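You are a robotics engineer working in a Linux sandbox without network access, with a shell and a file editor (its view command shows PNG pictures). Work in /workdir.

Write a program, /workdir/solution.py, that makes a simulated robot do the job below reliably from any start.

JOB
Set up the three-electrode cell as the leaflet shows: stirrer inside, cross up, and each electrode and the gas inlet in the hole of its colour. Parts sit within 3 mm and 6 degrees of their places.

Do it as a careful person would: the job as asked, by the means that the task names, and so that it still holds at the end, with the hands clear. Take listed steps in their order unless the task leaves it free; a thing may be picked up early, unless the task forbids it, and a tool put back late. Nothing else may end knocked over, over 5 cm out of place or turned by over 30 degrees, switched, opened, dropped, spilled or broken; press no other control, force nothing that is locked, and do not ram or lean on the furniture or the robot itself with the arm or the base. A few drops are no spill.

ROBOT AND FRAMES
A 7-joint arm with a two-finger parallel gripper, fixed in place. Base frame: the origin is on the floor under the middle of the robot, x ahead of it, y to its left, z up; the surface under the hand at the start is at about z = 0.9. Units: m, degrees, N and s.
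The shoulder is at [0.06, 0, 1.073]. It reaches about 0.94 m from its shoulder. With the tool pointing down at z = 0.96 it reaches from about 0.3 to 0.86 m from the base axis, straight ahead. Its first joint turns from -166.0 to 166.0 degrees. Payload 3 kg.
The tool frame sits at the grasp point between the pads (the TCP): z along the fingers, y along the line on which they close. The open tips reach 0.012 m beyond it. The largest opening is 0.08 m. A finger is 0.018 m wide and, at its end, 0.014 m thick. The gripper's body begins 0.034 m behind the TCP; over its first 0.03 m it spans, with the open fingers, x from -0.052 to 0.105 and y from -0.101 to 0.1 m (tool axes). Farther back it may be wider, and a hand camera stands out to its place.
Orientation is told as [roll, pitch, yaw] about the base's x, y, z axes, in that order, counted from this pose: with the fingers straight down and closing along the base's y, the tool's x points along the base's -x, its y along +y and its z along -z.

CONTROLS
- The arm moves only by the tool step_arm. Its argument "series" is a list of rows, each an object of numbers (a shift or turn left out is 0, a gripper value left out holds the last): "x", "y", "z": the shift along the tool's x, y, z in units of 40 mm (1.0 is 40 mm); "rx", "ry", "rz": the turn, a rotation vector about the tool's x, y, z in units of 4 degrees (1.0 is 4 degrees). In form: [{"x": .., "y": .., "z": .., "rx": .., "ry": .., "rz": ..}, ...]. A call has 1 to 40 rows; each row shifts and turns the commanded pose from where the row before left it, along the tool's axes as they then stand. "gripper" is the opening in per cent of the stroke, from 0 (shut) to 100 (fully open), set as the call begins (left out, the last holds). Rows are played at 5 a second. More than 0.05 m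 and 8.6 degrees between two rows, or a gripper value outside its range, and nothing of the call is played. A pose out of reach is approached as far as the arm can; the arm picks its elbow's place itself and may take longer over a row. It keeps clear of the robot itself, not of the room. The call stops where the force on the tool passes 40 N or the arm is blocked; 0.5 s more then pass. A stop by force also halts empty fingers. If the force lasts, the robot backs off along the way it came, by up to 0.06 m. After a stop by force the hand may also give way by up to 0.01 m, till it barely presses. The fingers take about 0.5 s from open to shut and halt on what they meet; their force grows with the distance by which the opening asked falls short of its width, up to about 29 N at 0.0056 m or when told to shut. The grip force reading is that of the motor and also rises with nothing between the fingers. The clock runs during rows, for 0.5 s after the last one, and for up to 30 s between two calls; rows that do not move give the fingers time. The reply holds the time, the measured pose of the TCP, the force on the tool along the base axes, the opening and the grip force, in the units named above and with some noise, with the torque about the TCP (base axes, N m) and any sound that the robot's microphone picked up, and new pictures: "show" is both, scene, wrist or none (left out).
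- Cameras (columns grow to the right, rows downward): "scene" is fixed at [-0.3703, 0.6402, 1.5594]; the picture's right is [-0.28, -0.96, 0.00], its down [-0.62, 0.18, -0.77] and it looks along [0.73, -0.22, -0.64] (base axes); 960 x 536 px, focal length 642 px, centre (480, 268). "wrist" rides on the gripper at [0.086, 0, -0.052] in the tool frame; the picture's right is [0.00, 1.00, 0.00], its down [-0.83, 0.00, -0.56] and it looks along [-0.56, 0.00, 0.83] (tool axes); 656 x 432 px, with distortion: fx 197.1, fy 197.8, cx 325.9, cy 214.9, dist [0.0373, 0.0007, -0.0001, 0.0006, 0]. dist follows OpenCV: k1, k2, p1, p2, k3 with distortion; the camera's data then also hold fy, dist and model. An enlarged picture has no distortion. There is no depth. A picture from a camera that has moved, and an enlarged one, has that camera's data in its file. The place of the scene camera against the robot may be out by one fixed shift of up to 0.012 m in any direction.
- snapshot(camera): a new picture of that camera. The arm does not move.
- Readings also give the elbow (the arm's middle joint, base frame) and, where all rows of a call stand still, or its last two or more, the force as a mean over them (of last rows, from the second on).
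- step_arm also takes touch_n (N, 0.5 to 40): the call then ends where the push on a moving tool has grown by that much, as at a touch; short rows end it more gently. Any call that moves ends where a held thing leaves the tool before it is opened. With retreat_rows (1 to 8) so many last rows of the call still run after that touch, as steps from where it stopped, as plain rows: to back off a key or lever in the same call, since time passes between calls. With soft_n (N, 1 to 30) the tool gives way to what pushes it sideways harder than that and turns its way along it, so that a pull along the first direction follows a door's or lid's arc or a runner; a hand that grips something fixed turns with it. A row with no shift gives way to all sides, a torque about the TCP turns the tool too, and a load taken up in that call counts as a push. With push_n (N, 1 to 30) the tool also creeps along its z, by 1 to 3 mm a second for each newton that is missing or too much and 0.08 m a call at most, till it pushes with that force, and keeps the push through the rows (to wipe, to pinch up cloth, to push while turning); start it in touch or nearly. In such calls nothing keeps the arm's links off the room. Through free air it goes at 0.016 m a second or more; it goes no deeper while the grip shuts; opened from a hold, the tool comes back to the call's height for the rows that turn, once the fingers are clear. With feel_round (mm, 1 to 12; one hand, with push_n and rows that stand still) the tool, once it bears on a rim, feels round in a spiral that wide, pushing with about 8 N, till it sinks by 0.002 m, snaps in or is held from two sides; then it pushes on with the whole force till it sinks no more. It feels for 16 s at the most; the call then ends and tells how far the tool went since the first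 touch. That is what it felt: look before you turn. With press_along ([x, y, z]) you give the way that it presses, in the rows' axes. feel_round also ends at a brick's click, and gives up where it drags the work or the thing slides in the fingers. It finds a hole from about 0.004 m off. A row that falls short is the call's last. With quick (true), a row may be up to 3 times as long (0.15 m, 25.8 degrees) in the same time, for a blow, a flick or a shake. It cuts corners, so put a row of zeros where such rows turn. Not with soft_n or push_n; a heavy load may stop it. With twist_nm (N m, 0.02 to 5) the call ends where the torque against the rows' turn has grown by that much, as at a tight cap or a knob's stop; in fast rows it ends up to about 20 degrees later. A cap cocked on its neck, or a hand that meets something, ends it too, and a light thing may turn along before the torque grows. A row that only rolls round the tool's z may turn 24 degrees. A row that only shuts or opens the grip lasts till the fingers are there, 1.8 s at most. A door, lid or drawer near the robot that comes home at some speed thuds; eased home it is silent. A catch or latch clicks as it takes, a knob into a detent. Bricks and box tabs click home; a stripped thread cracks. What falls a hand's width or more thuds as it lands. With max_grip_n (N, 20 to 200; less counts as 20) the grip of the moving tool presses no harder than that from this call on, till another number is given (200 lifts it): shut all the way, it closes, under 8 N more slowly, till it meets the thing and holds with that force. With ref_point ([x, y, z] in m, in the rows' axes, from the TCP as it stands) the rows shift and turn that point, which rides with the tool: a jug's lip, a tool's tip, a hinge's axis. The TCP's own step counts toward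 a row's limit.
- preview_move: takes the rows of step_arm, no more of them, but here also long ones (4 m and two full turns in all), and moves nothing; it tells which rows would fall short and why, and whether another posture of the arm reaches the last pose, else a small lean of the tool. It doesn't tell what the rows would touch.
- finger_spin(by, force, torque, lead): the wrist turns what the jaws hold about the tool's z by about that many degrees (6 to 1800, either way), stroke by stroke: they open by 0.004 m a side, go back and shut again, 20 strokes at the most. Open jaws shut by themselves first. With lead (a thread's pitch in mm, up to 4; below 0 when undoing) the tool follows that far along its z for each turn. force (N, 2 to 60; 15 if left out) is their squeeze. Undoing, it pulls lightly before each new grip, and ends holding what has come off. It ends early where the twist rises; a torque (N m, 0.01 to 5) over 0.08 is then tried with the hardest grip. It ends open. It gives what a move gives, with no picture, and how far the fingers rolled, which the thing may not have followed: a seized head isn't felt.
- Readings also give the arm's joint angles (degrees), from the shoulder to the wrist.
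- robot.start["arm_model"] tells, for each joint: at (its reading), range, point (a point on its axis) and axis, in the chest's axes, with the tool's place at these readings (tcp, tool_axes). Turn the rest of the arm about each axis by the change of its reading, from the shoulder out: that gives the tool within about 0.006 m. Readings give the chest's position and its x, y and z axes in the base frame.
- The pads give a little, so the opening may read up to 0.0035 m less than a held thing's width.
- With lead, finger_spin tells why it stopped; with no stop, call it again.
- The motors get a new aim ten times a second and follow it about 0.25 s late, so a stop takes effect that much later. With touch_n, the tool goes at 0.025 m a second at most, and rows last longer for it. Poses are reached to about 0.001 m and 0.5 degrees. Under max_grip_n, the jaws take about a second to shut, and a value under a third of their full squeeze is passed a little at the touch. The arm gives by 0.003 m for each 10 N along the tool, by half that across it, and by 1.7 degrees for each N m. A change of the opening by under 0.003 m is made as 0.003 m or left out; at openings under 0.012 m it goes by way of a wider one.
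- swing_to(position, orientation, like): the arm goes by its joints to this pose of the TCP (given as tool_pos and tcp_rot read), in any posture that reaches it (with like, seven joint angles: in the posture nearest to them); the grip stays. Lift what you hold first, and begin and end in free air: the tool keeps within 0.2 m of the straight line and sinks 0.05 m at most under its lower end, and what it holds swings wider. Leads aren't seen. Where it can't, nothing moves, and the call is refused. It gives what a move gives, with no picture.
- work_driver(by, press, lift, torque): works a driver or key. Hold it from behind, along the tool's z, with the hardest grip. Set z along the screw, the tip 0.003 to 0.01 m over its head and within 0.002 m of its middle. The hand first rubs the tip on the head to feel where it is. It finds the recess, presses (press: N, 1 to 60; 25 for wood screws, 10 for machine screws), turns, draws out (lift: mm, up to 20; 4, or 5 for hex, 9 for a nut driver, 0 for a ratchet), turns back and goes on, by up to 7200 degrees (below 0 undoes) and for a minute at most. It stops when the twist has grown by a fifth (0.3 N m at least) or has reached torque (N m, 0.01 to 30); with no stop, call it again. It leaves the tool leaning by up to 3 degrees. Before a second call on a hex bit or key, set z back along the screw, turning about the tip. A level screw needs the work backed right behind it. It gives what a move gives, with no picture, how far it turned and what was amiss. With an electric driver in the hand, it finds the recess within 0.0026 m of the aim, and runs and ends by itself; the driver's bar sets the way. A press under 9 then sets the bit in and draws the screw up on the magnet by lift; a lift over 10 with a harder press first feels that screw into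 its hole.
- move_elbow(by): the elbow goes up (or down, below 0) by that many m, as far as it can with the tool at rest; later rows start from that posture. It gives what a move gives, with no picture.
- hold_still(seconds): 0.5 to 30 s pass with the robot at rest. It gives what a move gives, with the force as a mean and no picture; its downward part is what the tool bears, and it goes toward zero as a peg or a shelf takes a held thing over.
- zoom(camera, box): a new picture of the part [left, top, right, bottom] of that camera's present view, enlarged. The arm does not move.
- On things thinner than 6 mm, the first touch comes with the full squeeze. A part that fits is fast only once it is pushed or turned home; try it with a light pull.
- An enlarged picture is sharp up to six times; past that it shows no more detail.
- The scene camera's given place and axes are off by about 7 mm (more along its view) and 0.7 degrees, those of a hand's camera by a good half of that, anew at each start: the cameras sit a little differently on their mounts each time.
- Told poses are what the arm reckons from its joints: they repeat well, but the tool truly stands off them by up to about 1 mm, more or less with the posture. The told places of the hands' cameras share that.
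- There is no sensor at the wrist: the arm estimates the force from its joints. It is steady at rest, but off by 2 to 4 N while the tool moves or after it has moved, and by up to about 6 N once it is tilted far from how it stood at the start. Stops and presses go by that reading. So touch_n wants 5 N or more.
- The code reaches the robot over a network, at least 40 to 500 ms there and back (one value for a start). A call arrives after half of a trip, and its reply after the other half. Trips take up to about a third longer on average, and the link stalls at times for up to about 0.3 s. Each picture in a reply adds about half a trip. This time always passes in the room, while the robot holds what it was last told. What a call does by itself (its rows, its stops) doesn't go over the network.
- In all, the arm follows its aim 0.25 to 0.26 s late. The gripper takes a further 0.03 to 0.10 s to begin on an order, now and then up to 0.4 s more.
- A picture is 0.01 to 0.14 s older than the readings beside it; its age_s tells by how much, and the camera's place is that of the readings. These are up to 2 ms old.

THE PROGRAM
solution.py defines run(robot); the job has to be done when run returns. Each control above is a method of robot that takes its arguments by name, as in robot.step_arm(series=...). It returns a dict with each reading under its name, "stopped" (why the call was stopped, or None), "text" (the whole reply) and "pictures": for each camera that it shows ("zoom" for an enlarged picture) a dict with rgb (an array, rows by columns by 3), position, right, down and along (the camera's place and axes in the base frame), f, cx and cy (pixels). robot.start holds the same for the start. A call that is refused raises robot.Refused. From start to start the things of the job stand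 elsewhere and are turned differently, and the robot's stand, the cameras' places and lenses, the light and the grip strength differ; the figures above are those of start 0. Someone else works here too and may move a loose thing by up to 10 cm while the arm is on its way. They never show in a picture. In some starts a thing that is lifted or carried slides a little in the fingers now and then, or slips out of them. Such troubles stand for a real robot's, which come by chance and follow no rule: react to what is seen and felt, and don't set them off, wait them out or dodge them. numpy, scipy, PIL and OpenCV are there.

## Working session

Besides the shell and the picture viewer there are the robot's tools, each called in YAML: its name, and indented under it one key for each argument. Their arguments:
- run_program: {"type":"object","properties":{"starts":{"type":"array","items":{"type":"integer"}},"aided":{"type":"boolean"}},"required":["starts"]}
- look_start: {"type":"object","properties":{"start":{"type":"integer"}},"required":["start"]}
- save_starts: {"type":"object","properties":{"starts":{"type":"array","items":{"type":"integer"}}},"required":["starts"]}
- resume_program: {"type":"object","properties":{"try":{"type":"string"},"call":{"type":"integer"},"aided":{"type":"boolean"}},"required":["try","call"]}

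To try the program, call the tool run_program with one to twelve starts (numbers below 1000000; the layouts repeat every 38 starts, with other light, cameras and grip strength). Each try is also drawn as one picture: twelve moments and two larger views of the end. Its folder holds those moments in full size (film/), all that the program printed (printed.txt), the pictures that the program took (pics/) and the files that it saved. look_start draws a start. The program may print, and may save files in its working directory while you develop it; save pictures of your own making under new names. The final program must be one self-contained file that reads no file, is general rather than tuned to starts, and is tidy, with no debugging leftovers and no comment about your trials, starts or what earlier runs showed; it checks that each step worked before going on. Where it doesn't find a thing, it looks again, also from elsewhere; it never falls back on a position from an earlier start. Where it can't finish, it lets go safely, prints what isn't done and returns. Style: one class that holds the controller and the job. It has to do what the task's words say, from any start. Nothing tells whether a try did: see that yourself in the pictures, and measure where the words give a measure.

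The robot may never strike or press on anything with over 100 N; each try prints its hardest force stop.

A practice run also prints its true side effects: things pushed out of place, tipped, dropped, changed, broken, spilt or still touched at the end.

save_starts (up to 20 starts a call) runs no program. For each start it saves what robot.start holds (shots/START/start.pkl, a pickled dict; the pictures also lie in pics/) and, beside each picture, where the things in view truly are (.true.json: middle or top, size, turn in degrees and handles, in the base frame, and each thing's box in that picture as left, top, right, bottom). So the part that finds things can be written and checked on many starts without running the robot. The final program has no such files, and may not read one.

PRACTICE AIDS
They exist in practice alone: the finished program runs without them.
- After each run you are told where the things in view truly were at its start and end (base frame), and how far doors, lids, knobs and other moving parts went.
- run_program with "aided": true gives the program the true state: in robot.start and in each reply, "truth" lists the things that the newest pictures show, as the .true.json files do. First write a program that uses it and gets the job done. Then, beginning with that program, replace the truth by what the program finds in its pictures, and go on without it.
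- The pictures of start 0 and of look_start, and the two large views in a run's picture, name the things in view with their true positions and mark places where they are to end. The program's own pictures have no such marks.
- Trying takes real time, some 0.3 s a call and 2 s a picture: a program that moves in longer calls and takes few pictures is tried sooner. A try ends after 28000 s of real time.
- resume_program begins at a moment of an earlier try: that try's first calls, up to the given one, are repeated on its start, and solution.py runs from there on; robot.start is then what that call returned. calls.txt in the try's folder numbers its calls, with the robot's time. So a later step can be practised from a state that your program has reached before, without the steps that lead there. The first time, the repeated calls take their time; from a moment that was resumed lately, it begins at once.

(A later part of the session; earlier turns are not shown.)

```bash
cd /workdir; cat dev/c_see.py
```

```text
    # ------------------------------------------------------------------ pictures

    def picture(self, low=(0, 0), high=(1, 1)):
        """An undistorted view of a part of the wrist camera's field, given in shares of it."""
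        size = np.array(self.lens["rgb"].shape[1::-1], float)
        box = [float(value) for value in (*(size * low), *(size * high))]
        return self.develop(self.robot.zoom(camera="wrist", box=box)["pictures"]["zoom"])

    def picture_of(self, pose, half, low, high):
        """An enlarged view that takes in a cylinder round the z axis of a pose."""
        points = np.concatenate([arc(half, z, count=12) for z in (low, high)])
        rays = apply(inv(self.tool @ self.mount) @ pose, points)
        rays = rays[:, :2] / np.maximum(rays[:, 2:], 1.0)
        rays *= 1 + self.lens["dist"][0] * np.minimum((rays ** 2).sum(1, keepdims=True), 4)
        pixels = rays * self.lens["f"] + (self.lens["cx"], self.lens["cy"])
        shares = np.clip(pixels / self.lens["rgb"].shape[1::-1], 0, 1)
        span = np.clip(1.08 * np.ptp(shares, axis=0).max(), 0.2, 1)
        corner = np.clip((shares.min(0) + shares.max(0) - span) / 2, 0, 1 - span)
        return self.picture(corner, corner + span)

    def develop(self, shot):
        """Turns a picture into a view, in whose colours the bench is about (1, 1, 1)."""
        rgb = cv2.GaussianBlur(np.asarray(shot["rgb"], np.float32), (0, 0), 0.8)
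        if self.white is None:
            grey = rgb.mean(2)
            self.white = np.median(rgb[grey >= np.percentile(grey, 60)], axis=0)
        rgb /= self.white
        rgb /= np.percentile(rgb.mean(2), 88)
        lens = np.array([[shot["f"], 0, shot["cx"] - 0.5], [0, shot["f"], shot["cy"] - 0.5], [0, 0, 1]])
        free = np.ones(rgb.shape[:2], np.float32)
        hand = apply(inv(self.mount), self.hand_points(self.gap))
        for point in hand[(hand[:, 2] > 25) & (norm(hand[:, :2], axis=1) < 3 * hand[:, 2])]:
            middle = (lens @ point / point[2])[:2].astype(int)
            cv2.circle(free, tuple(middle.tolist()), int(4.5 * shot["f"] / point[2]), 0, -1)
        return {"rgb": rgb, "free": free, "lens": lens, "tool": self.tool.copy()}

    def eye(self, view):
        return (view["tool"] @ self.mount)[:3, 3]

    def project(self, view, points, mount=None):
        camera = view["tool"] @ (self.mount if mount is None else mount)
        rays = (points - camera[:3, 3]) @ camera[:3, :3] @ view["lens"].T
        return rays[..., :2] / np.maximum(rays[..., 2:], 1.0)

    def top_view(self, view, z, middle, half, step=1.0):
        """The level z as seen from above (x to the right, y downward), and where it is in view."""
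        size = (int(2 * half / step) + 1,) * 2
        camera = view["tool"] @ self.mount
        corner = np.array([middle[0] - half, middle[1] - half, z]) - camera[:3, 3]
        warp = view["lens"] @ camera[:3, :3].T @ np.c_[(step, 0, 0), (0, step, 0), corner]
        shrink = step * view["lens"][0, 0] / norm(corner + (half, half, 0))
        source = cv2.GaussianBlur(view["rgb"], (0, 0), max(shrink / 2.5, 0.1))
        flags = cv2.WARP_INVERSE_MAP | cv2.INTER_LINEAR
        return (cv2.warpPerspective(source, warp, size, flags=flags, borderMode=cv2.BORDER_REPLICATE),
                cv2.warpPerspective(view["free"], warp, size, flags=flags) > 0.99)

    # ------------------------------------------------------------------ fitting shapes to edges

    @staticmethod
    def outlines(name, eye):
        """The outlines of a thing, in its own frame, as (kind, points[, which of them show])."""
        near = bearing(eye)

        def sides(kind, radius, low, high):
            swing = np.degrees(np.arccos(min(radius / max(norm(eye[:2]), 1e-6), 1.0)))
            right, left = radius * heading(near + swing), radius * heading(near - swing)
            return [(kind, line(right + (0, 0, low), right + (0, 0, high))),
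                    (kind, line(left + (0, 0, high), left + (0, 0, low)))]

        def through(points, radius, z):
            crossing = points + (eye - points) * (z - points[:, 2:]) / (eye[2] - points[:, 2:])
            return norm(crossing[:, :2], axis=1) < radius

        if name == "stand":
            floor, lip = arc(29.3, RING_FLOOR), arc(29.2, 41.7)
            found = [("light", floor, through(floor, 28.4, 41.7)),
                     ("light", lip, through(lip, 28.5, RING_FLOOR))]
            corners = np.array([(61.5, -57.5, 28), (61.5, 71.4, 28), (-61.5, 71.4, 28), (-61.5, -57.5, 28)])
            return found + [("dark", line(start, end, 28)[3:-3])
                            for start, end in zip(corners, np.roll(corners, -1, axis=0))
                            if np.cross(end - start, eye - start)[2] > 0]
        if name == "glass":
            return [("line", arc(29.1, 22.6)), ("line", arc(29.1, 40.8)),
                    ("either", arc(28.9, 59, near + 90, near + 270, count=24)),
                    ("either", arc(26.4, 59, near - 70, near + 70, count=20)),
                    ("either", arc(28.9, 1.6, near - 70, near + 70, count=20)), *sides("either", 28.7, 4, 56)]
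        if name == "seated glass":
            return [("light", arc(29, 60, near + 75, near + 285))]
        if name == "stirrer":
            rib = (line((3.5, -1.5, 13), (9, -1.5, 13), 6), line((9, 1.5, 13), (3.5, 1.5, 13), 6))
            found = [("light", apply(frame(yaw=yaw), side)) for yaw in range(0, 360, 90) for side in rib]
            return found + [("light", arc(11, 8.3, near - 70, near + 70, count=14))]
        if name == "lid":
            return [(colour, arc(8.85, LID_TOP, middle=hole, count=32)) for colour, hole in HOLES.items()]
        colour = name.split()[-1]
        if name == colour:
            return [*sides(colour, 6, 2, 22), (colour, arc(6, 0.5, near - 70, near + 70, count=12)),
                    (colour, arc(6, 23, near + 105, near + 255, count=12))]
        found = []
        for z, sense, face_shows in ((0.1, 1, eye[2] < 0), (23.9, -1, eye[2] > 24)):
            start, way = near + 180 * face_shows, sense * (-1 if face_shows else 1)
            found += [(colour, arc(5.5, z, start + first, start + first + 40, count=12)[::way]) for first in (-63, 23)]
        if name.startswith("lying"):
            found += sides(colour, 6, 2, 22) + sides("either", 3, -17, -2)
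            found += sides("either", 1.5 if colour == "yellow" else 3, -41, -22)
        return found

    def edges(self, view, name, pose, mount, reach):
        """For points along a thing's outlines: the edge found across each, within reach of it."""
        eye = apply(inv(pose), (view["tool"] @ mount)[:3, 3])
        width = max(reach * view["lens"][0, 0] / norm(eye), 2.5)
        pitch = max(0.5, width / 16)
        steps = np.arange(-int(width / pitch) - 5, int(width / pitch) + 6) * pitch
        found = []
        for kind, points, *shows in self.outlines(name, eye):
            pixels = self.project(view, apply(pose, points), mount)
            along = np.gradient(pixels, axis=0)
            left = along[:, ::-1] * (1, -1) / (norm(along, axis=1, keepdims=True) + 1e-9)
            grid = np.float32(pixels[:, None] + left[:, None] * steps[:, None])
            strip = cv2.remap(view["rgb"], grid[..., 0], grid[..., 1], cv2.INTER_LINEAR,
                              borderMode=cv2.BORDER_REPLICATE) @ np.array(MIXES[kind])
            strip = gaussian_filter1d(uniform_filter1d(strip, 3, axis=0), 0.8, axis=1)
            if kind == "line":
                strength = (strip[:, :-8] + strip[:, 8:]) / 2 - strip[:, 4:-4]
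            else:
                strength = strip[:, 5:-3] - strip[:, 3:-5]
                strength = np.abs(strength) if kind == "either" else strength
            offsets = steps[4:-4]
            best = (strength / (1 + (offsets / width) ** 2))[:, 1:-1].argmax(1) + 1
            before, peak, after = (strength[np.arange(len(best)), best + k] for k in (-1, 0, 1))
            bend = np.minimum(before - 2 * peak + after, -1e-9)
            offset = offsets[best] + pitch * np.clip((before - after) / bend / 2, -1, 1)
            keep = ((pixels > 2) & (pixels < np.array(view["free"].shape[::-1]) - 3)).all(1)
            keep &= shows[0] if shows else True
            found.append(np.c_[points, left, pixels + left * offset[:, None], offset, peak > 0.004][keep])
        return np.concatenate(found), width

    def fit(self, name, pose, views, spread, reach=4.0, pivot=None, mount_spread=(0,) * 6):
        """Moves a pose, by about spread along and round a pivot's axes, till the outlines lie on the edges.

        Returns the pose, the share of the outlines that found an edge in the poorest view, and the
        camera's mount, which moves too if it is given a spread.
        """
        pivot = frame(middle_of(name.split()[-1], pose)) if pivot is None else pivot
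        local = inv(pivot) @ pose
        spread = np.array([*spread, *mount_spread], float)
        basis = np.diag(spread)[:, spread > 0]

        def moved(state):
            change = basis @ state
            return (pivot @ frame(change[:3], turn=change[3:6]) @ local,
                    self.mount @ frame(change[6:9], turn=change[9:]))

        def misses(state, marks):
            now, mount = moved(state)
            return np.concatenate([((self.project(view, apply(now, m[:, :3]), mount) - m[:, 5:7])
                                    * m[:, 3:5]).sum(1) for view, m in zip(views, marks)])

        state, unit = np.zeros(basis.shape[1]), np.eye(basis.shape[1])
        for span in np.geomspace(reach, 0.6, 5):
            marks, widths = zip(*(self.edges(view, name, *moved(state), span) for view in views))
            sharp = np.concatenate([m[:, 8] for m in marks])
            scale = np.concatenate([np.full(len(m), width / 5) for m, width in zip(marks, widths)])
            miss = misses(state, marks)
            slopes = np.stack([(misses(state + 0.01 * d, marks) - miss) / 0.01 for d in unit], axis=1)
            step = np.zeros(len(state))
            for softness in (4, 2, 1, 1):
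                weight = sharp / (1 + ((miss + slopes @ step) / scale / softness) ** 2) / (2 * scale) ** 2
                step = -np.linalg.solve(slopes.T @ (slopes * weight[:, None]) + unit,
                                        slopes.T @ (weight * miss) + state)
            state += step
        shares = []
        for view in views:
            marks, width = self.edges(view, name, *moved(state), 1.6)
            hits = (np.abs(marks[:, 7]) < max(0.8, width / 5)) & (marks[:, 8] > 0)
            shares.append(hits.sum() / max(len(hits), 40))
        pose, mount = moved(state)
        return pose, min(shares), mount

    # ------------------------------------------------------------------ searching pictures

    @staticmethod
    def peaks(score, middle, half, floor, apart):
        """Place and index of the best maxima of a map that is laid out like a top view."""
        score, step = np.array(score, np.float32), 2 * half / (len(score) - 1)
        for _ in range(24):
            _, highest, _, (column, row) = cv2.minMaxLoc(score)
            if highest < floor:
                return
            yield np.array([column, row]) * step + middle[:2] - half, (row, column)
            cv2.circle(score, (column, row), int(apart / step), -1.0, -1)

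    def blobs(self, view, z, middle, half, colour):
        """Middle and long direction of each patch of a colour that is about the size of a cap or a ring."""
        rgb, seen = self.top_view(view, z, middle, half)
        hue, saturation, value = cv2.split(cv2.cvtColor(rgb, cv2.COLOR_RGB2HSV))
        mask = (np.abs((hue - HUES[colour] + 180) % 360 - 180) < (35 if colour == "green" else 18))
        vivid = (saturation > (0.48 if colour == "blue" else 0.36)) & (saturation * value > 0.09)
        mask &= seen & (vivid | (saturation * value > 0.17))
        _, labels, stats, middles = cv2.connectedComponentsWithStats(np.uint8(mask))
        for label in 1 + np.flatnonzero((stats[1:, 4] > 50) & (stats[1:, 4] < 900)):
            offsets = (np.argwhere(labels == label)[:, ::-1] - middles[label]) @ (1, 1j)
            yield middles[label] + middle[:2] - half, np.angle((offsets ** 2).sum(), deg=True) / 2

    def edge_match(self, view, z, middle, half, kernels):
        """How well the edges in the level z match each kernel, which holds their doubled directions."""
        border = len(kernels[0]) // 2
        rgb, seen = self.top_view(view, z, middle, half + border)
        grey = cv2.GaussianBlur(rgb.mean(2), (0, 0), 0.6)
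        gx, gy = (cv2.Sobel(grey, -1, *order, scale=1 / 8) for order in ((1, 0), (0, 1)))
        power, cosine, sine = (cv2.GaussianBlur(part, (0, 0), 1.0)
                               for part in (gx * gx + gy * gy, gx * gx - gy * gy, 2 * gx * gy))
        cosine, sine = (part * seen / (power + 0.005 ** 2) for part in (cosine, sine))
        return np.array([(cv2.filter2D(cosine, -1, kernel.real) + cv2.filter2D(sine, -1, kernel.imag))
                         / np.abs(kernel).sum() for kernel in kernels])[:, border:-border, border:-border]

    def guess_stand(self, view, z, middle, half):
        rgb, seen = self.top_view(view, z + PLATE_TOP, middle, half + 100, 2.0)
        dark = np.float32((rgb.mean(2) < 0.47) & seen)
        radius = np.hypot(*np.mgrid[-100:101:2, -100:101:2])
        plate, around = (radius > 37) & (radius < 55), (radius > 90) & (radius < 100)
        score = cv2.filter2D(dark, -1, plate / plate.sum() - 0.5 * around / around.sum())[50:-50, 50:-50]
        for place, (row, column) in self.peaks(cv2.GaussianBlur(score, (0, 0), 2), middle, half, 0.55, 50):
            rim = arc(73, 0)[:, :2]
            corners = dark[tuple(np.int32(rim[:, ::-1] / 2 + (row + 50, column + 50)).T)]
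            yaw = np.angle((corners * (rim @ (1, 1j)) ** 4).sum(), deg=True) / 4 + 45
            for quarter in range(0, 360, 90):
                yield frame((*place, z), yaw + quarter)

    def guess_glass(self, view, z, middle, half):
        x, y = np.mgrid[-33:34, -33:34][::-1]
        score = 0.0
        for height, radius in ((0, 29), (22, 29), (40, 29), (60, 29), (60, 26.4)):
            ring = np.exp(-(np.hypot(x, y) - radius) ** 2 / 2 + 2j * np.arctan2(y, x))
            score = score + self.edge_match(view, z + height, middle, half, [ring])[0] / 5
        for place, _ in self.peaks(score, middle, half, 0.22, 20):
            yield frame((*place, z))

    def guess_lying_glass(self, view, z, middle, half):
        eye, yaws, count = self.eye(view), range(0, 180, 10), int(half / 50) + 1
        ticks, found = half * ((2 * np.arange(count) + 1) / count - 1), []
        for tile in middle[:2] + list(itertools.product(ticks, ticks)):
            if norm(tile - eye[:2]) < 1.5 * (eye[2] - z) and self.top_view(view, z + 29, tile, 50, 10)[1].any():
                kernels = np.zeros((len(yaws), 161, 161), complex)
                for kernel, yaw in zip(kernels, yaws):
                    pose = laid("glass", (*tile, z), yaw)
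                    for _, points in self.outlines("glass", apply(inv(pose), eye)):
                        rays = apply(pose, points) - eye
                        flat = (eye + rays * (z + 29 - eye[2]) / rays[:, 2:])[:, :2] - tile
                        cells = np.int32(np.clip(flat[:, ::-1] + 80.5, 0, 160))
                        kernel[tuple(cells.T)] = -np.exp(2j * np.angle(np.gradient(flat @ (1, 1j))))
                scores = self.edge_match(view, z + 29, tile, 50, kernels)
                for place, (row, column) in self.peaks(scores.max(0), tile, 50, 0.3, 6):
                    found.append((scores[:, row, column].max(), *place, yaws[scores[:, row, column].argmax()]))
        for (_, x, y, yaw), flip in itertools.product(sorted(found)[-10:], (0, 180)):
            yield laid("glass", (x, y, z), yaw + flip)

    def guess_stirrer(self, view, z, middle, half):
        rgb, seen = self.top_view(view, z + 13, middle, half + 12, 0.75)
        grey, yaws, scores = rgb.mean(2), range(0, 90, 15), []
        x, y = 0.75 * np.mgrid[-16:17, -16:17][::-1]
        disc = np.float32(np.hypot(x, y) < 9.5)
        disc /= disc.sum()
        variance = cv2.filter2D(grey * grey, -1, disc) - cv2.filter2D(grey, -1, disc) ** 2
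        for yaw in yaws:
            turned = (x + 1j * y) * np.exp(-1j * np.radians(yaw))
            cross = np.clip(2.5 - np.minimum(abs(turned.real), abs(turned.imag)), 0, 1.5)
            cross -= (cross * disc).sum()
            scores.append(cv2.filter2D(grey, -1, cross * disc / np.sqrt((cross ** 2 * disc).sum())))
        score = (np.max(scores, axis=0) * seen / np.sqrt(np.abs(variance) + 0.02 ** 2))[16:-16, 16:-16]
        for place, (row, column) in self.peaks(np.float32(score), middle, half, 0.45, 5):
            yield frame((*place, z), yaws[np.argmax([s[row + 16, column + 16] for s in scores])])

    def guess_lid(self, view, z, middle, half):
        rings = [(complex(*HOLES[colour]), complex(*place)) for colour in HOLES
                 for place, _ in self.blobs(view, z + LID_TOP, middle, half + 28, colour)]
        found = []
        for (hole_a, ring_a), (hole_b, ring_b) in itertools.combinations(rings, 2):
            turn = (ring_a - ring_b) / (hole_a - hole_b) if hole_a != hole_b else 0
            origin = ring_a - turn * hole_a
            support = sum(abs(origin + turn * hole - ring) < 5 for hole, ring in rings)
            if 0.8 < abs(turn) < 1.25 and support >= 2 and all(abs(origin - old) > 10 for old in found):
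                found.append(origin)
                yield frame((origin.real, origin.imag, z), np.angle(turn, deg=True))

    def guesses(self, name, view, z, lying, middle, half):
        """Rough poses of a thing that stands or lies at the level z, within half of a middle."""
        if name not in HOLES:
            return list(getattr(self, f"guess_{'lying_' * lying}{name}")(view, z, middle, half))
        blobs = self.blobs(view, z + (6 if lying else 12), middle, half + 20, name)
        if lying:
            return [laid(name, (*place, z), yaw + turn) for place, yaw in blobs
                    for turn in (0, -8, 8, -16, 16, 180, 172, 188, 164, 196)]
        return [frame((*place, z)) for place, _ in blobs]

    def plausible(self, name, pose, view):
        """False for the leaflet's drawings, for hidden or empty places and for what would hang in the air."""
        place, eye = middle_of(name, pose), self.eye(view)
        if "leaflet" in self.poses:
            far, near = apply(inv(self.poses["leaflet"]), [place, eye])
            crossing = near + (far - near) * near[2] / (near[2] - far[2])
            if far[2] < 6 and abs(crossing[0]) < 210 and crossing[1] < 305:
                return False
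        foot = place - (0, 0, SOLIDS[name][0][2] if is_lying(pose) else SOLIDS[name][0][5] / 2)
        if foot[2] < self.bench + 15:
            if name != "stand" and self.distances(line(foot, eye, 80), set(self.poses) - {"stand"}).min() == 0:
                return False
        elif abs(foot[2] - self.bench - LEVELS[name][0][0]) > 10 and self.distances(foot[None], (name,))[0] > 6:
            return False
        return (norm(place[:2] - SHOULDER[:2]) < 1020
                and all(other != name or norm(place - empty) > 15 for other, empty in self.phantoms))

    def best_fit(self, name, candidates):
        """Of pairs of a view and a rough pose, the pose that fits its view best, or None."""
        best, best_share = None, LEAST_SHARE[name]
        for view, guess in candidates:
            if self.plausible(name, guess, view):
                turns = name in ("stand", "stirrer") or is_lying(guess)
                spread = (6, 6, 4, 4, 4, 10) if name == "lid" else (6, 6, 0, 0, 0, 10 * turns)
                pose, share, _ = self.fit(shape_of(name, guess), guess, [view], spread, 9 if name == "stand" else 3)
                if share > best_share:
                    best, best_share = pose, share
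        return best

    def spot(self, name, views, levels, middle, half):
        """The pose of a thing, on one of the levels, in whichever of the views shows it best; or None."""
        return self.best_fit(name, [(view, guess) for view in views for height, lying in levels
                                    for guess in self.guesses(name, view, self.bench + height, lying, middle, half)])

    def follow(self, name, views, half):
        """The pose of a known thing if the views show it within half of where it was, else None."""
        old = self.poses[name]
        middle = middle_of(name, old)
        z = middle[2] - SOLIDS[name][0][2] if is_lying(old) else old[2, 3]
        near = [(view, guess) for view in views * (name != "stand")
                for guess in self.guesses(name, view, z, is_lying(old), middle, half)]
        return self.best_fit(name, [(view, old) for view in views] + near)

    def spot_leaflet(self, view, middle):
        """The leaflet's pose, from where its print matches the view best, or None."""
        shades = np.array([[float(digit) for digit in row] for row in LEAFLET_PRINT]).ravel()
        x, y = np.meshgrid(np.arange(-200, 201, 20), np.arange(290, 0, -20))
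        face = apply(frame(turn=(LEAFLET_LEAN, 0, 0)), np.c_[x.ravel(), y.ravel(), 0 * x.ravel()])
        grey = cv2.GaussianBlur(view["rgb"].mean(2), (0, 0), 3)
        layers = np.dstack([grey, view["free"]])

        def match(places, yaw):
            feet = np.c_[places, np.full(len(places), self.bench)]
            pixels = np.float32(self.project(view, apply(frame(yaw=yaw), face) + feet[:, None]))
            seen, weight = cv2.split(cv2.remap(layers, pixels[..., 0], pixels[..., 1], cv2.INTER_LINEAR))
            total = weight.sum(1, keepdims=True) + 1e-6
            a, b = (part - (part * weight).sum(1, keepdims=True) / total for part in (seen, shades))
            alike = (a * b * weight).sum(1) / np.sqrt((a * a * weight).sum(1) * (b * b * weight).sum(1) + 1e-6)
            return alike * np.minimum(total[:, 0] / 180, 1)

        places = middle[:2] + np.mgrid[-330:331:15, -330:331:15].reshape(2, -1).T
        yaws = bearing(middle - SHOULDER) - 90 + np.arange(-70, 71, 5)
        scores = np.array([match(places, yaw) for yaw in yaws])
        row, column = np.unravel_index(scores.argmax(), scores.shape)
        first = np.array([*places[column], yaws[row]])
        result = minimize(lambda v: -match(v[None, :2], v[2])[0], first, method="Nelder-Mead",
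                          options={"initial_simplex": first + np.r_[np.zeros((1, 3)), np.diag((8, 8, 3))],
                                   "xatol": 0.3})
        if -result.fun < 0.65:
            return None
        return frame((*result.x[:2], self.bench), result.x[2]) @ frame(turn=(LEAFLET_LEAN, 0, 0))
```

```bash
cd /workdir; cat dev/e_job.py; cat dev/z_debug.py
```

```text
    # ------------------------------------------------------------------ looking

    def aimed(self, eye, yaw, pitch):
        """The tool's pose that puts the camera at eye."""
        tool = frame(eye, yaw) @ frame(turn=(0, pitch, 0)) @ FINGERS_DOWN
        return tool @ frame(-self.mount[:3, 3])

    def go_to_see(self, point, distance, slant=30.0, rolls=(0, 45, -45, 90, -85, 135, 180)):
        """Takes the camera to where it sees a point from about this distance and slant."""
        azimuth = bearing(point - SHOULDER)
        for further, flatter in ((0, 0), (40, 0), (40, 12), (100, 12), (130, 25), (200, 25)):
            for roll in rolls:
                yaw, angle = azimuth + roll, np.radians(slant + flatter)
                ray = heading(yaw) * np.sin(angle) - (0, 0, np.cos(angle))
                eye = point - ray * (distance + further)
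                tool = self.aimed(eye, yaw, min(0.0, 36 - slant - flatter))
                if (self.in_reach(tool) and self.room(tool, self.gap) > 15
                        and self.distances(line(eye, point - 45 * ray, 30), ("glass",)).min() > 5):
                    return self.travel(tool)
        raise RuntimeError("no place to look from")

    def overlook(self, azimuth, radius, pitch):
        """Takes the camera high over the bench."""
        eye = (SHOULDER + radius * heading(azimuth)) * (1, 1, 0) + (0, 0, self.bench + 430)
        self.travel(self.aimed(eye, azimuth, pitch))

    def find_stand(self):
        """Finds the leaflet and the stand, starting where the scene camera looks."""
        scene = self.robot.start["pictures"]["scene"]
        eye, ray = 1000 * np.array(scene["position"]), np.array(scene["along"])
        azimuth = bearing(eye + ray * (self.bench - eye[2]) / ray[2] - SHOULDER)
        self.poses.pop("stand", None)
        for aside in (0, 25, -25, 55, -55, 10):
            self.overlook(azimuth + aside, 400, -10)
            view, middle = self.picture(), SHOULDER + 650 * heading(azimuth + aside)
            leaflet = self.spot_leaflet(view, middle)
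            if leaflet is not None:
                self.poses["leaflet"] = leaflet
            stand = self.spot("stand", [view], LEVELS["stand"], middle, 400)
            if stand is not None and "leaflet" in self.poses:
                self.poses["stand"] = stand
                return
        raise RuntimeError("the stand and the leaflet were not found")

    def calibrate(self):
        """Works out how the camera really sits on the hand, from views of the stand all round."""
        stand, views = self.poses["stand"], []
        azimuth = bearing(stand[:3, 3] - SHOULDER)
        for roll, pitch, aside, height in ((-60, 15, 0, 210), (0, 0, 90, 200), (0, 0, -90, 200),
                                           (0, -20, 0, 170), (90, 0, 0, 170), (180, 12, 0, 180)):
            tool = frame(stand[:3, 3] + (0, 0, 30), azimuth + roll) @ frame(turn=(0, pitch, 0))
            tool = tool @ frame((0, aside, height - 30)) @ FINGERS_DOWN
            if self.in_reach(tool) and self.room(tool, self.gap) > 15:
                self.travel(tool)
                views.append(self.picture_of(stand, 85, 0, 40))
        stand, share, mount = self.fit("stand", stand, views, (8, 8, 0.5, 0, 0, 3), 12,
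                                       mount_spread=(4, 4, 5, 0.4, 0.4, 0.4))
        if len(views) < 4 or share < 0.35:
            raise RuntimeError("the views of the stand do not agree")
        self.poses["stand"], self.mount, self.bench, self.calibrated = stand, mount, stand[2, 3], True

    def survey(self, needed):
        """Brings all poses up to date; looks from more places till the stand and a part are found."""
        azimuth = bearing(self.poses["stand"][:3, 3] - SHOULDER)
        missing = [name for name in ("stand", *STEPS) if name not in self.done and name != self.held]
        self.overview = []
        for aside, radius, pitch in ((0, 480, 3), (24, 500, 3), (-24, 500, 3), (8, 400, 15)):
            self.overlook(azimuth + aside, radius, pitch)
            views = [self.picture(corner, np.add(corner, 0.4))
                     for corner in itertools.product((0.14, 0.46), (0, 0.28))]
            middle = SHOULDER + 640 * heading(azimuth + aside)
            self.overview += views
            for name in list(missing):
                pose = self.follow(name, views, 12) if name in self.poses else None
                if pose is None:
                    levels = LEVELS[name] if name in self.handled else LEVELS[name][:1]
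                    pose = self.spot(name, views, levels, middle, 440)
                if pose is not None:
                    self.update(name, pose)
                    missing.remove(name)
            self.place_holder()
            self.feet += [pose[:2, 3] for pose in self.poses.values()]
            if "stand" not in missing and needed not in missing:
                return
        raise RuntimeError(f"the {TITLES[missing[0]]} was not found")

    def update(self, name, pose):
        """Takes a new pose for a thing; what sits on the stand goes along with it."""
        if name == "stand":
            for part in self.done:
                self.poses[part] = pose @ inv(self.poses[name]) @ self.poses[part]
        self.poses[name] = pose

    def place_holder(self):
        """The holder stands under the row of electrodes that are still in it."""
        slots = {"blue": -60, "green": -20, "yellow": 20, "red": 60}
        known = [(slot, self.poses[name][:3, 3]) for name, slot in slots.items() if name in self.poses
                 and name not in self.handled]
        if len(known) > 1 or known and "holder" in self.poses:
            (first, start), (_, end) = known[0], known[-1]
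            yaw = bearing(end - start if len(known) > 1 else self.poses["holder"][:3, 0])
            self.poses["holder"] = frame((*start[:2], self.bench), yaw) @ frame((-first, 0, 0))

    def close_view(self, name, pose, margin):
        wide, _, radius, _, _, high = SOLIDS[name][0]
        return self.picture_of(pose, 1.3 * wide + radius + margin, -18 * (name == self.held), high)

    def recheck(self, name, spread, margin=6.0):
        """Measures anew a thing that is in view from here."""
        view = self.close_view(name, self.poses[name], margin)
        pose, share, _ = self.fit(name, self.poses[name], [view], spread, 3)
        if share < 0.4:
            raise RuntimeError(f"the {TITLES[name]} is not where it was")
        self.update(name, pose)

    # ------------------------------------------------------------------ choosing grips

    def place_of(self, name):
        """Where a part belongs."""
        if name in HOLES:
            return self.poses["lid"] @ frame((*HOLES[name], LID_TOP))
        height = {"glass": 0, "stirrer": GLASS_FLOOR, "lid": LID_SEAT - RING_FLOOR}[name]
        return self.poses["stand"] @ frame((0, 0, RING_FLOOR + height))

    def placings(self, name, in_hand, places):
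        """Those of the places that the hand can bring a part to, as (merit, place), the best first.

        A grip that is still to be made has to leave more room than one that has been made.
        """
        options, known = [], self.poses.pop(name, None)
        near = ("lid", "holder") if name in HOLES else ("glass",) * (name == "stirrer")
        for place in places:
            tool = place @ inv(in_hand)
            if self.in_reach(tool) and self.in_reach(shifted(tool, (0, 0, GRIPS[name][4] + 22))):
                room = self.room(tool, GRIPS[name][3], near)
                if room > (0.5 if in_hand is self.in_hand else 2.0):
                    options.append((min(room, 15) - abs(self.roll(tool) - 20) / 400, place))
        if known is not None:
            self.poses[name] = known
        return sorted(options, key=lambda option: -option[0])

    def seatings(self, name, in_hand):
        if name == "stirrer" and lean_of(in_hand) < 172:
            return []
        place = shifted(self.place_of(name), (0, 0, STIRRER_FALL * (name == "stirrer")))
        yaws = range(0, 360, {"stirrer": 90, "lid": 360}.get(name, 5))
        return self.placings(name, in_hand, [place @ frame(yaw=yaw) for yaw in yaws])

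    def grips(self, name, pose, slant):
        """The grips at a slant to the part's axis that there is room for, as (merit, grip, opening).

        A grip is the tool's pose in the part's frame.
        """
        tips, _, opening, _, entry = GRIPS[name]
        yaws, lying = range(0, 360, 10), is_lying(pose)
        if name == "stirrer":
            tips, opening, yaws = (1.5, 40, yaws) if slant else (tips, opening, range(45, 360, 90))
        if name == "lid":
            yaws = [yaw for yaw in range(0, 360, 5) if 44 < yaw % 180 < 136]
        floor = max(apply(pose, self.thing_points(name))[:, 2].min(), self.bench) if lying else self.bench
        asides = (0, 3, -3) if name in HOLES else (0,)
        for pitch, yaw, aside in itertools.product({slant, -slant}, (0, 180) if lying else yaws, asides):
            pads = frame((0, 0, tips + 9 * abs(heading(slant)).sum()), yaw) @ frame(turn=(0, pitch, 0))
            tool = pose @ pads @ frame((aside, 0, 3)) @ FINGERS_DOWN
            lowest = apply(tool, [(-9, 0, 12), (9, 0, 12)])[:, 2].min()
            tool = shifted(tool, (0, 0, max(floor + 1.5 - lowest, 0)))
            way = [tool @ frame((0, 0, -back)) for back in (0, 25, HOVER)]
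            lifted = shifted(tool, (0, 0, entry + 25 if name in HOLES and not lying else 15))
            if tool[2, 2] < -0.5 and all(self.in_reach(stop) for stop in (*way, lifted)):
                near = (name, "holder") if name in HOLES and not lying else (name,)
                room = min(self.room(stop, opening, near) for stop in way)
                if room > 2.5:
                    yield min(room, 20) - abs(self.roll(tool) - 10) / 60 - abs(aside) / 3, inv(pose) @ tool, opening

    def choose_grip(self, name, pose):
        """The best grip and its opening, and whether the part can go to its place in it; or None."""
        fallback = None
        for slant in (45, 40, 50, 35, 55, 70, 90, 110) if is_lying(pose) else (0, 10, 20, 30, 38, 45):
            options, seatings = [], {}
            for merit, grip, opening in self.grips(name, pose, slant):
                kind = round(grip[2, 0], 1), round(inv(grip)[0, 3]), round(bearing(grip[:3, 1])) * (name == "lid")
                if kind not in seatings:
                    seatings[kind] = self.seatings(name, inv(grip))[:1] if slant <= 55 else []
                options.append((bool(seatings[kind]), merit + sum(m for m, _ in seatings[kind]), grip, opening))
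            if options:
                direct, _, grip, opening = max(options, key=lambda option: option[:2])
                if direct:
                    return grip, opening, True
                fallback = fallback or (grip, opening, False)
        return fallback

    def free_spots(self):
        """Bare spots of the bench among the things on it, with room and within easy reach; the best first."""
        hull = cv2.convexHull(np.float32(self.feet))
        spots = np.array([(*(SHOULDER + radius * heading(azimuth))[:2], self.bench)
                          for radius in range(440, 761, 40) for azimuth in range(-160, 160, 4)])
        inside = np.array([cv2.pointPolygonTest(hull, tuple(spot[:2]), True) for spot in spots])
        seen, dark = np.zeros((2, len(spots)), bool)
        cells = tuple(np.int32((spots[:, 1::-1] + 1000) / 4).T)
        for view in self.overview:
            rgb, shown = self.top_view(view, self.bench, (0, 0), 1000, 4.0)
            seen |= shown[cells]
            dark |= cv2.dilate(np.uint8(shown & (rgb.mean(2) < 0.68)), np.ones((21, 21), np.uint8))[cells] > 0
        merit = (np.minimum(self.distances(spots + (0, 0, 20)), 130) + np.minimum(inside, 0) / 3
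                 - norm(spots - self.tool[:3, 3], axis=1) / 15 + 100 * (seen & ~dark))
        return [spots[k] for k in np.argsort(-merit) if inside[k] > -120][:16]

    def resting_places(self):
        """Places to set the held part down, from which it is a grip nearer to its own; the best first."""
        name, spots = self.held, self.free_spots()
        attitudes = [np.eye(4)] * (name not in HOLES)
        if name in HOLES or is_lying(self.picked_from):
            closing = bearing(inv(self.in_hand)[:3, 1])
            attitudes += [frame(turn=(0, 90, 0)) @ frame(yaw=side - closing) for side in (90, -90)]
        for attitude, spot in itertools.product(attitudes, spots):
            attitude = shifted(attitude, (0, 0, -apply(attitude, self.thing_points(name))[:, 2].min()))
            turns = [frame(spot, yaw) @ attitude for yaw in range(0, 360, 30)]
            for _, place in self.placings(name, self.in_hand, turns)[:4]:
                choice = self.choose_grip(name, place)
                if choice and (choice[2] or is_lying(place) and lean_of(choice[0]) > 124):
                    yield place

    # ------------------------------------------------------------------ the steps

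    def hover_over(self, name, aside):
        """Goes to where the fingers point at a part, or aside of there; returns the choice of grip."""
        choice = self.choose_grip(name, self.poses[name])
        if choice is None:
            raise RuntimeError(f"there is no room to grip the {TITLES[name]}")
        hover = self.poses[name] @ choice[0] @ frame((0, 0, -HOVER))
        inward = -heading(bearing(hover[:3, 3] - SHOULDER))
        stops = [shifted(hover @ frame((0, side, -back)), inward * pull)
                 for pull in (0, 50) for back in (20, 60) for side in (75, -75)] * aside
        self.travel(max(filter(self.in_reach, stops), key=lambda tool: min(self.room(tool, 80), 25), default=hover))
        return choice

    def measure(self, name):
        """Measures a part from two places and ends above it; returns the choice of grip."""
        views, sightings = [], []
        for aside, margin in ((True, 25), (False, 8)):
            choice = self.hover_over(name, aside)
            if aside:
                self.set_gap(80)
            views.append(self.close_view(name, self.poses[name], margin))
            sightings.append(self.follow(name, views[-1:], margin + 10))
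            if sightings[-1] is None:
                self.phantoms = self.phantoms[-2:] + [(name, middle_of(name, self.poses.pop(name)))]
                raise RuntimeError(f"the {TITLES[name]} is not where it was")
            self.poses[name] = sightings[-1]
        points = [middle_of(name, sighting) for sighting in sightings]
        rays = [(point - self.eye(view)) / norm(point - self.eye(view)) for point, view in zip(points, views)]
        lengths = np.linalg.lstsq(np.c_[rays[0], -rays[1]], points[1] - points[0], rcond=None)[0]
        pose = shifted(sightings[1], rays[1] * np.clip(lengths[1], -10, 10))
        if name == "stirrer":
            pose = pose @ frame(yaw=90 * round(turn_of(inv(pose) @ sightings[0])[2] / 90))
        tilt = {"lid": 8, "glass": 0.5, "stirrer": 0.5}.get(name, 4 if is_lying(pose) else 1.5)
< truncated lines 257-335 >
...  name, entry = self.held, GRIPS[self.held][4]
        self.lower(place, entry, 0 if name == "stirrer" else 2.5)
        for _ in range(2 * (name in ("glass", "lid"))):
            if self.miss(place)[2] > 2.0 and norm(self.miss(place)[:2]) < 4:
                self.play([{"z": 0.0}] * 3, push_n=9.0, feel_round=2.5, press_along=(-self.tool[2, :3]).tolist())
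                self.feel(shifted(self.tool, (0, 0, -self.miss(place)[2])), [(0, 0, -2.5)], [3])
        if self.miss(place)[2] > 2.5 or norm(self.miss(place)[:2]) > 4:
            self.glide([shifted(self.tool, (0, 0, entry + 22 - self.miss(place)[2]))], 8)
            return False
        return True

    def let_go(self):
        name, self.held = self.held, None
        self.poses[name] = self.tool @ self.in_hand
        self.set_gap(self.gap + GRIPS[name][3] - GRIPS[name][1])
        self.glide([self.tool @ frame((0, 0, -60))], 12)

    def bring(self, find_seatings, base=None):
        """Takes the held part into a seat on a base and lets it go there; returns the seat, or None.

        An electrode's tip that misses its hole is tried to either side across the pads, where its
        place is least sure.
        """
        name = self.held
        nudges = [0, 0, 1.5, -1.5, 3, -3] if name in HOLES else [0, 0, 0]
        for _ in range(len(nudges) + 3):
            seatings = find_seatings()
            if not seatings or not nudges:
                break
            place = seatings[0][1]
            self.travel(shifted(place, (0, 0, HOVERS.get(name, 68))) @ inv(self.in_hand))
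            if base and (self.tool @ self.mount)[2, 2] < -0.55:
                on_base = inv(self.poses[base]) @ place
                self.recheck(base, (1.5, 1.5, 0.3, 0.2, 0.2, 1) if base == "lid" else (1.5, 1.5, 0, 0, 0, 1))
                place = self.poses[base] @ on_base
            across = heading(bearing(self.tool[:3, 1]) + 90)
            if not self.measure_in_hand() and self.insert(shifted(place, nudges.pop(0) * across)):
                self.let_go()
                return place
        return None

    def put_down(self):
        """Sets the held part down where it can be gripped anew."""
        name = self.held
        if name in self.slots:
            turns = [self.slots[name] @ frame(yaw=yaw) for yaw in range(0, 360, 10)]
            if self.bring(lambda: self.placings(name, self.in_hand, turns)) is not None:
                return
        for place in itertools.islice(self.resting_places(), 3):
            self.travel(shifted(place, (0, 0, 30)) @ inv(self.in_hand))
            if not self.measure_in_hand() and self.lower(place, 4, 7):
                return self.let_go()
        raise RuntimeError(f"there is no room to put the {TITLES[name]} down")

    def look_at_place(self, name):
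        """The pose of a part that is at or near its place, as seen from close by."""
        self.poses[name] = place = self.place_of(name)
        self.go_to_see(apply(place, (0, 0, SOLIDS[name][0][5])), 170, {"glass": 12, "stirrer": 6}.get(name, 30))
        view = self.close_view(name, place, 18)
        if name == "stirrer":
            pose = self.follow(name, [view], 17)
        else:
            shape = "seated glass" if name == "glass" else name
            pose, share, _ = self.fit(shape, place, [view], (2, 2, 0, 0, 0, 2 * (name == "lid")), 3)
            pose = pose if share > 0.55 and norm((pose - place)[:3, 3]) < 3 else None
        if pose is None:
            del self.poses[name]
            raise RuntimeError(f"the {TITLES[name]} does not sit in its place")
        return pose

    def draw_stirrer(self, pose, place):
        """Draws the stirrer to its place under the tip of one finger, with the other outside the glass."""
        gap, options = 56.0, []
        for yaw, side, lead in itertools.product(range(0, 360, 10), (1, -1), (-3, 0, 3)):
            grip = frame((0, 0, 25), yaw) @ FINGERS_DOWN @ frame((0, -side * (gap / 2 + 7 + lead), 0))
            finger = apply(grip, (self.finger + (0, gap / 2, 0)) * (1, side, 1))
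            slack = min(26.4 - norm(apply(inv(place) @ end, finger)[:, :2], axis=1).max() for end in (pose, place))
            tools = [shifted(end @ grip, (0, 0, z)) for end in (pose, place) for z in (8, 60)]
            if slack > 1 and all(map(self.in_reach, tools)):
                options.append((min(slack, *(self.room(tool, gap, ("glass", "stirrer", "stand")) for tool in tools)), grip))
        room, grip = max(options, key=lambda option: option[0], default=(0, None))
        if room < 1:
            raise RuntimeError("there is no room to centre the stirrer")
        self.set_gap(gap)
        self.travel(shifted(pose @ grip, (0, 0, 60)))
        self.feel(pose @ grip, np.outer((48, 4, -1.8), (0, 0, 1)), (4, 4, 1))
        if (self.tool - pose @ grip)[2, 3] < 2:
            self.glide([place @ inv(pose) @ self.tool], 1.5, touch_n=15.0)
        self.glide([shifted(self.tool, (0, 0, 60))], 8)

    def confirm(self, name):
        """Makes sure that a part sits in its place."""
        pose, place = self.look_at_place(name), self.place_of(name)
        if name == "lid":
            self.poses[name] = pose
        for tries_left in (3, 2, 1, 0) if name == "stirrer" else ():
            pose = pose @ frame(yaw=90 * round(turn_of(inv(pose) @ place)[2] / 90))
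            slack = 1.0 if tries_left else 1.5
            if norm((pose - place)[:2, 3]) < 2 * slack and abs(turn_of(inv(pose) @ place)[2]) < 4 * slack:
                break
            if not tries_left:
                raise RuntimeError("the stirrer is not in the middle of the glass")
            self.draw_stirrer(pose, place)
            pose = self.look_at_place(name)
        self.done.append(name)

    def is_home(self, name):
        """Whether a part has been found in its seat, as after a fall."""
        off = (self.poses[name] - self.place_of(name))[:3, 3]
        return name in self.handled and norm(off[:2]) < (20 if name == "stirrer" else 5) and abs(off[2]) < 3

    def install(self, name):
        """Brings a part to its place, or to where it can be gripped better."""
        self.survey(name)
        if self.held or not self.is_home(name):
            if not self.held:
                self.pick(name)
            if self.bring(lambda: self.seatings(name, self.in_hand), "lid" if name in HOLES else "stand") is None:
                return self.put_down()
        self.confirm(name)

    def back_off(self):
        """Takes the hand up and away from whatever it is close to."""
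        if self.tool[2, 3] < self.bench + 200:
            if not self.held:
                self.set_gap(min(max(self.gap + 8, 24), 80))
            self.glide([self.tool @ frame((0, 0, -HOVER))], 12)

    def persist(self, step, finished, tries=TRIES):
        """Repeats a step, whatever goes wrong in it, till it is finished or the tries are used up."""
        for _ in range(tries):
            if finished():
                break
            try:
                self.back_off()
                step()
            except (RuntimeError, self.robot.Refused) as trouble:
                print(f"Trouble: {trouble}.")

    def get_bearings(self):
        self.glide([shifted(self.tool, (0, 0, max(1255 - self.tool[2, 3], 0)))], 40)
        self.find_stand()
        self.calibrate()

    def set_down_anyhow(self):
        """Lowers the held part as it hangs onto a bare spot and lets it go."""
        name, spot = self.held, self.free_spots()[0]
        pose = self.tool @ self.in_hand
        foot = np.array([*pose[:2, 3], apply(pose, self.thing_points(name))[:, 2].min()])
        self.travel(shifted(self.tool, spot - foot + (0, 0, 30)))
        self.feel(self.tool, [(0, 0, -45)], [3])
        self.let_go()

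    def do_steps(self, names):
        for name in names:
            if STEPS[name] in ("stand", *self.done):
                self.persist(lambda: self.install(name), lambda: name in self.done)
                self.persist(self.put_down, lambda: not self.held, 1)
                self.persist(self.set_down_anyhow, lambda: not self.held, 2)

    def run(self):
        self.persist(self.get_bearings, lambda: self.calibrated, 5)
        if self.calibrated:
            self.do_steps(STEPS)
            for name in [name for name in HOLES if name in self.done]:
                self.done.remove(name)
                self.persist(lambda: self.confirm(name), lambda: name in self.done, 1)
                self.do_steps([name])
            azimuth = bearing(self.poses["stand"][:3, 3] - SHOULDER)
            self.persist(lambda: self.overlook(azimuth, 480, 3), lambda: self.tool[2, 3] > self.bench + 330, 3)
        left = [TITLES[name] for name in STEPS if name not in self.done]
        print(f"Not in place: {', '.join(left)}." if left else "The cell is set up.")


def run(robot):
    CellBuilder(robot).run()


# ---- development only
import pickle, time, traceback, builtins
NAMES={'stand':'cell stand','glass':'glass cell','stirrer':'stirrer disc','lid':'cell lid','yellow':'gas inlet','blue':'reference electrode','red':'counter electrode','green':'working electrode','leaflet':'electrode cell leaflet','holder':'electrode holder'}
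def true_pose(name,truth):
    t=truth[NAMES[name]]; c=np.array(t['centre'])*1000; z=t['foot_top_z'][0]*1000
    off={'stand':-7,'lid':-14.5,'leaflet':-96.5}.get(name,0)
    return frame((c[0],c[1],z+(46 if name in HOLES else 0)),t['yaw'])@frame((0,off,0))
def err(name,P,T,digits=1):
    if P is None: return 'None'
    name=name.split()[-1]
    if NAMES[name] not in T: return '?'
    Q=true_pose(name,T); per=90 if name=='stirrer' else 360
    e=(P[:3,3]-Q[:3,3]); a=(bearing(P[:3,0])-bearing(Q[:3,0])+per/2)%per-per/2
    return ' '.join(f'{x:.{digits}f}' for x in e)+(f' a{a:.1f}' if name in('stand','lid','stirrer','leaflet') else '')+(f' lean {lean_of(P):.1f}/{T[NAMES[name]]["tilt"]}' if name!='leaflet' else '')
LOG=[]
def log(*a):
    LOG.append(' '.join(str(x) for x in a))
def print(*a):
    log('PRINT',*a); builtins.print(*a)
class Spy:
    def __init__(s,r): s.r=r; s.start=r.start; s.Refused=r.Refused; s.n=0; s.truth={t['name']:t for t in r.start.get('truth',[])}; s.t=0; s.cur=None; s.since={}; s.seen={}; s.last=r.start
    def __getattr__(s,k):
        f=getattr(s.r,k)
        def g(**kw):
            s.n+=1; r=f(**kw); s.last=r; s.t=r.get('t',s.t)
            for t in r.get('truth',[]):
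                o=s.truth.get(t['name'])
                if o and t['name']!=NAMES.get(s.cur) and norm(np.subtract(o['centre'],t['centre']))>0.004 and s.seen.get(t['name'],99)>=s.since.get(t['name'],0): print('MOVED',t['name'],f't{s.seen.get(t["name"],0):.0f}-{s.t:.0f} cur',s.cur,(1000*np.subtract(t['centre'],o['centre'])).round(),t['yaw']-o['yaw'],t['tilt'])
                s.truth[t['name']]=t; s.seen[t['name']]=s.t
            if k=='step_arm':
                extra=[l for l in r['text'].split('\n') if l and not l.startswith(('t:','tool_pos','tcp_rot','force','ft_','grip_w','finger_f','joint','elbow','chest'))]
                log(f'  #{s.n} t{r["t"]:.0f} rows {len(kw["series"])}',{a:b for a,b in kw.items() if a!='series'} or '',np.round(np.array(r['tool_pos'])*1000,1),r['tcp_rot'],'F',r['force'],'w',r['grip_width'],r['finger_force'],' | '.join(extra)[:260])
            return r
        return g
class Debug(CellBuilder):
    views=[]; depth=0; fits=[]
    def develop(s,shot):
        v=super().develop(shot); v['n']=s.robot.n
        s.views.append(dict(n=s.robot.n,shot={k:x for k,x in shot.items() if k!='rgb'},tool=s.tool.copy(),gap=s.gap,truth=dict(s.robot.truth),mount=s.mount.copy(),held=s.held,in_hand=s.in_hand,poses=dict(s.poses),white=s.white,bench=s.bench))
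        return v
    def glide(s,corners,pace,**o):
        r=super().glide(corners,pace,**o); e=inv(s.tool)@corners[-1]; LOG[-1]+=f' err {e[:3,3].round(1)} {turn_of(e).round(1)}'; return r
    def fit(s,name,pose,views,*a,**k):
        r=super().fit(name,pose,views,*a,**k)
        if not s.depth:
            log('fit',name,[v['n'] for v in views],f'share {r[1]:.2f} moved',(r[0]-pose)[:3,3].round(1),'ERR',err(name,r[0],s.robot.truth))
            s.fits.append((name,[v['n'] for v in views],r[0],r[2],r[1]))
        return r
    def best_fit(s,name,cands):
        s.depth+=1; r=super().best_fit(name,cands); s.depth-=1; ns=sorted({v['n'] for v,_ in cands})
        log('spot',name,ns,len(cands),'ERR',err(name,r,s.robot.truth))
        if r is not None and len(ns)==1: s.fits.append((name,ns,r,s.mount,0))
        return r
    def see_in_hand(s):
        s.depth+=1
        try: r=super().see_in_hand()
        finally: s.depth-=1
        b=s.sight_error@s.in_hand; nm='held '+s.held if s.held in HOLES else s.held
        if s.held=='stirrer': log('stirrer prior ERR',err(s.held,s.tool@s.in_hand,s.robot.truth)); return r
        s.fits.append((nm,[s.robot.n],s.tool@r,s.mount,0))
        log('see',s.held,s.robot.n,(middle_of(s.held,r)-middle_of(s.held,b)).round(1),turn_of(r@inv(b)).round(1),'prior ERR',err(s.held,s.tool@s.in_hand,s.robot.truth)); return r
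    def hover_over(s,name,aside):
        r=super().hover_over(name,aside); t=s.poses[name]@r[0]
        if not aside: log('grip',name,'r',round(norm(t[:2,3]-SHOULDER[:2])),'roll',round(s.roll(t)),'slant',round(180-lean_of(r[0])),r[1:],'room',round(s.room(t,r[1],(name,'holder')),1))
        return r
    def put_down(s):
        print('relay',s.held); return super().put_down()
    def insert(s,place):
        r=super().insert(place)
        if not r: print('not in',s.held)
        return r
    def play(s,rows,**o):
        if 'feel_round' in o: print('feel',s.held)
        return super().play(rows,**o)
    def spot_leaflet(s,*a):
        r=super().spot_leaflet(*a); log('leaflet',err('leaflet',r,s.robot.truth)); return r
    def calibrate(s):
        m=s.mount.copy(); super().calibrate(); d=inv(m)@s.mount; log('mount',d[:3,3].round(1),turn_of(d).round(2),'bench',round(s.bench,2))
    def measure_in_hand(s,*a,**k):
        b=s.in_hand.copy(); r=super().measure_in_hand(*a,**k); (print if norm((s.in_hand-b)[:3:2,3])>0 else lambda *a:0)('in hand',s.held,s.in_hand[:3,3].round(1),'change',(s.in_hand-b)[:3,3].round(1),turn_of(s.in_hand@inv(b)).round(1)); return r
    def draw_stirrer(s,pose,place):
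        print('draw',(pose-place)[:2,3].round(1),turn_of(inv(place)@pose)[2].round()); return super().draw_stirrer(pose,place)
    def install(s,name):
        log('=====',name); s.robot.since[NAMES.get(s.robot.cur)]=s.robot.t+.1; s.robot.cur=name; return super().install(name)
def run(robot):
    spy=Spy(robot); c=Debug(spy); t=time.process_time()
    try: c.run()
    except Exception: print(traceback.format_exc()[-700:])
    if c.calibrated: c.picture()
    print('cpu',round(time.process_time()-t),'t',round(spy.t),'calls',spy.n)
    open('log.txt','w').write('\n'.join(LOG)+'\n'); pickle.dump((c.views,c.fits),open('views.pkl','wb'))
```

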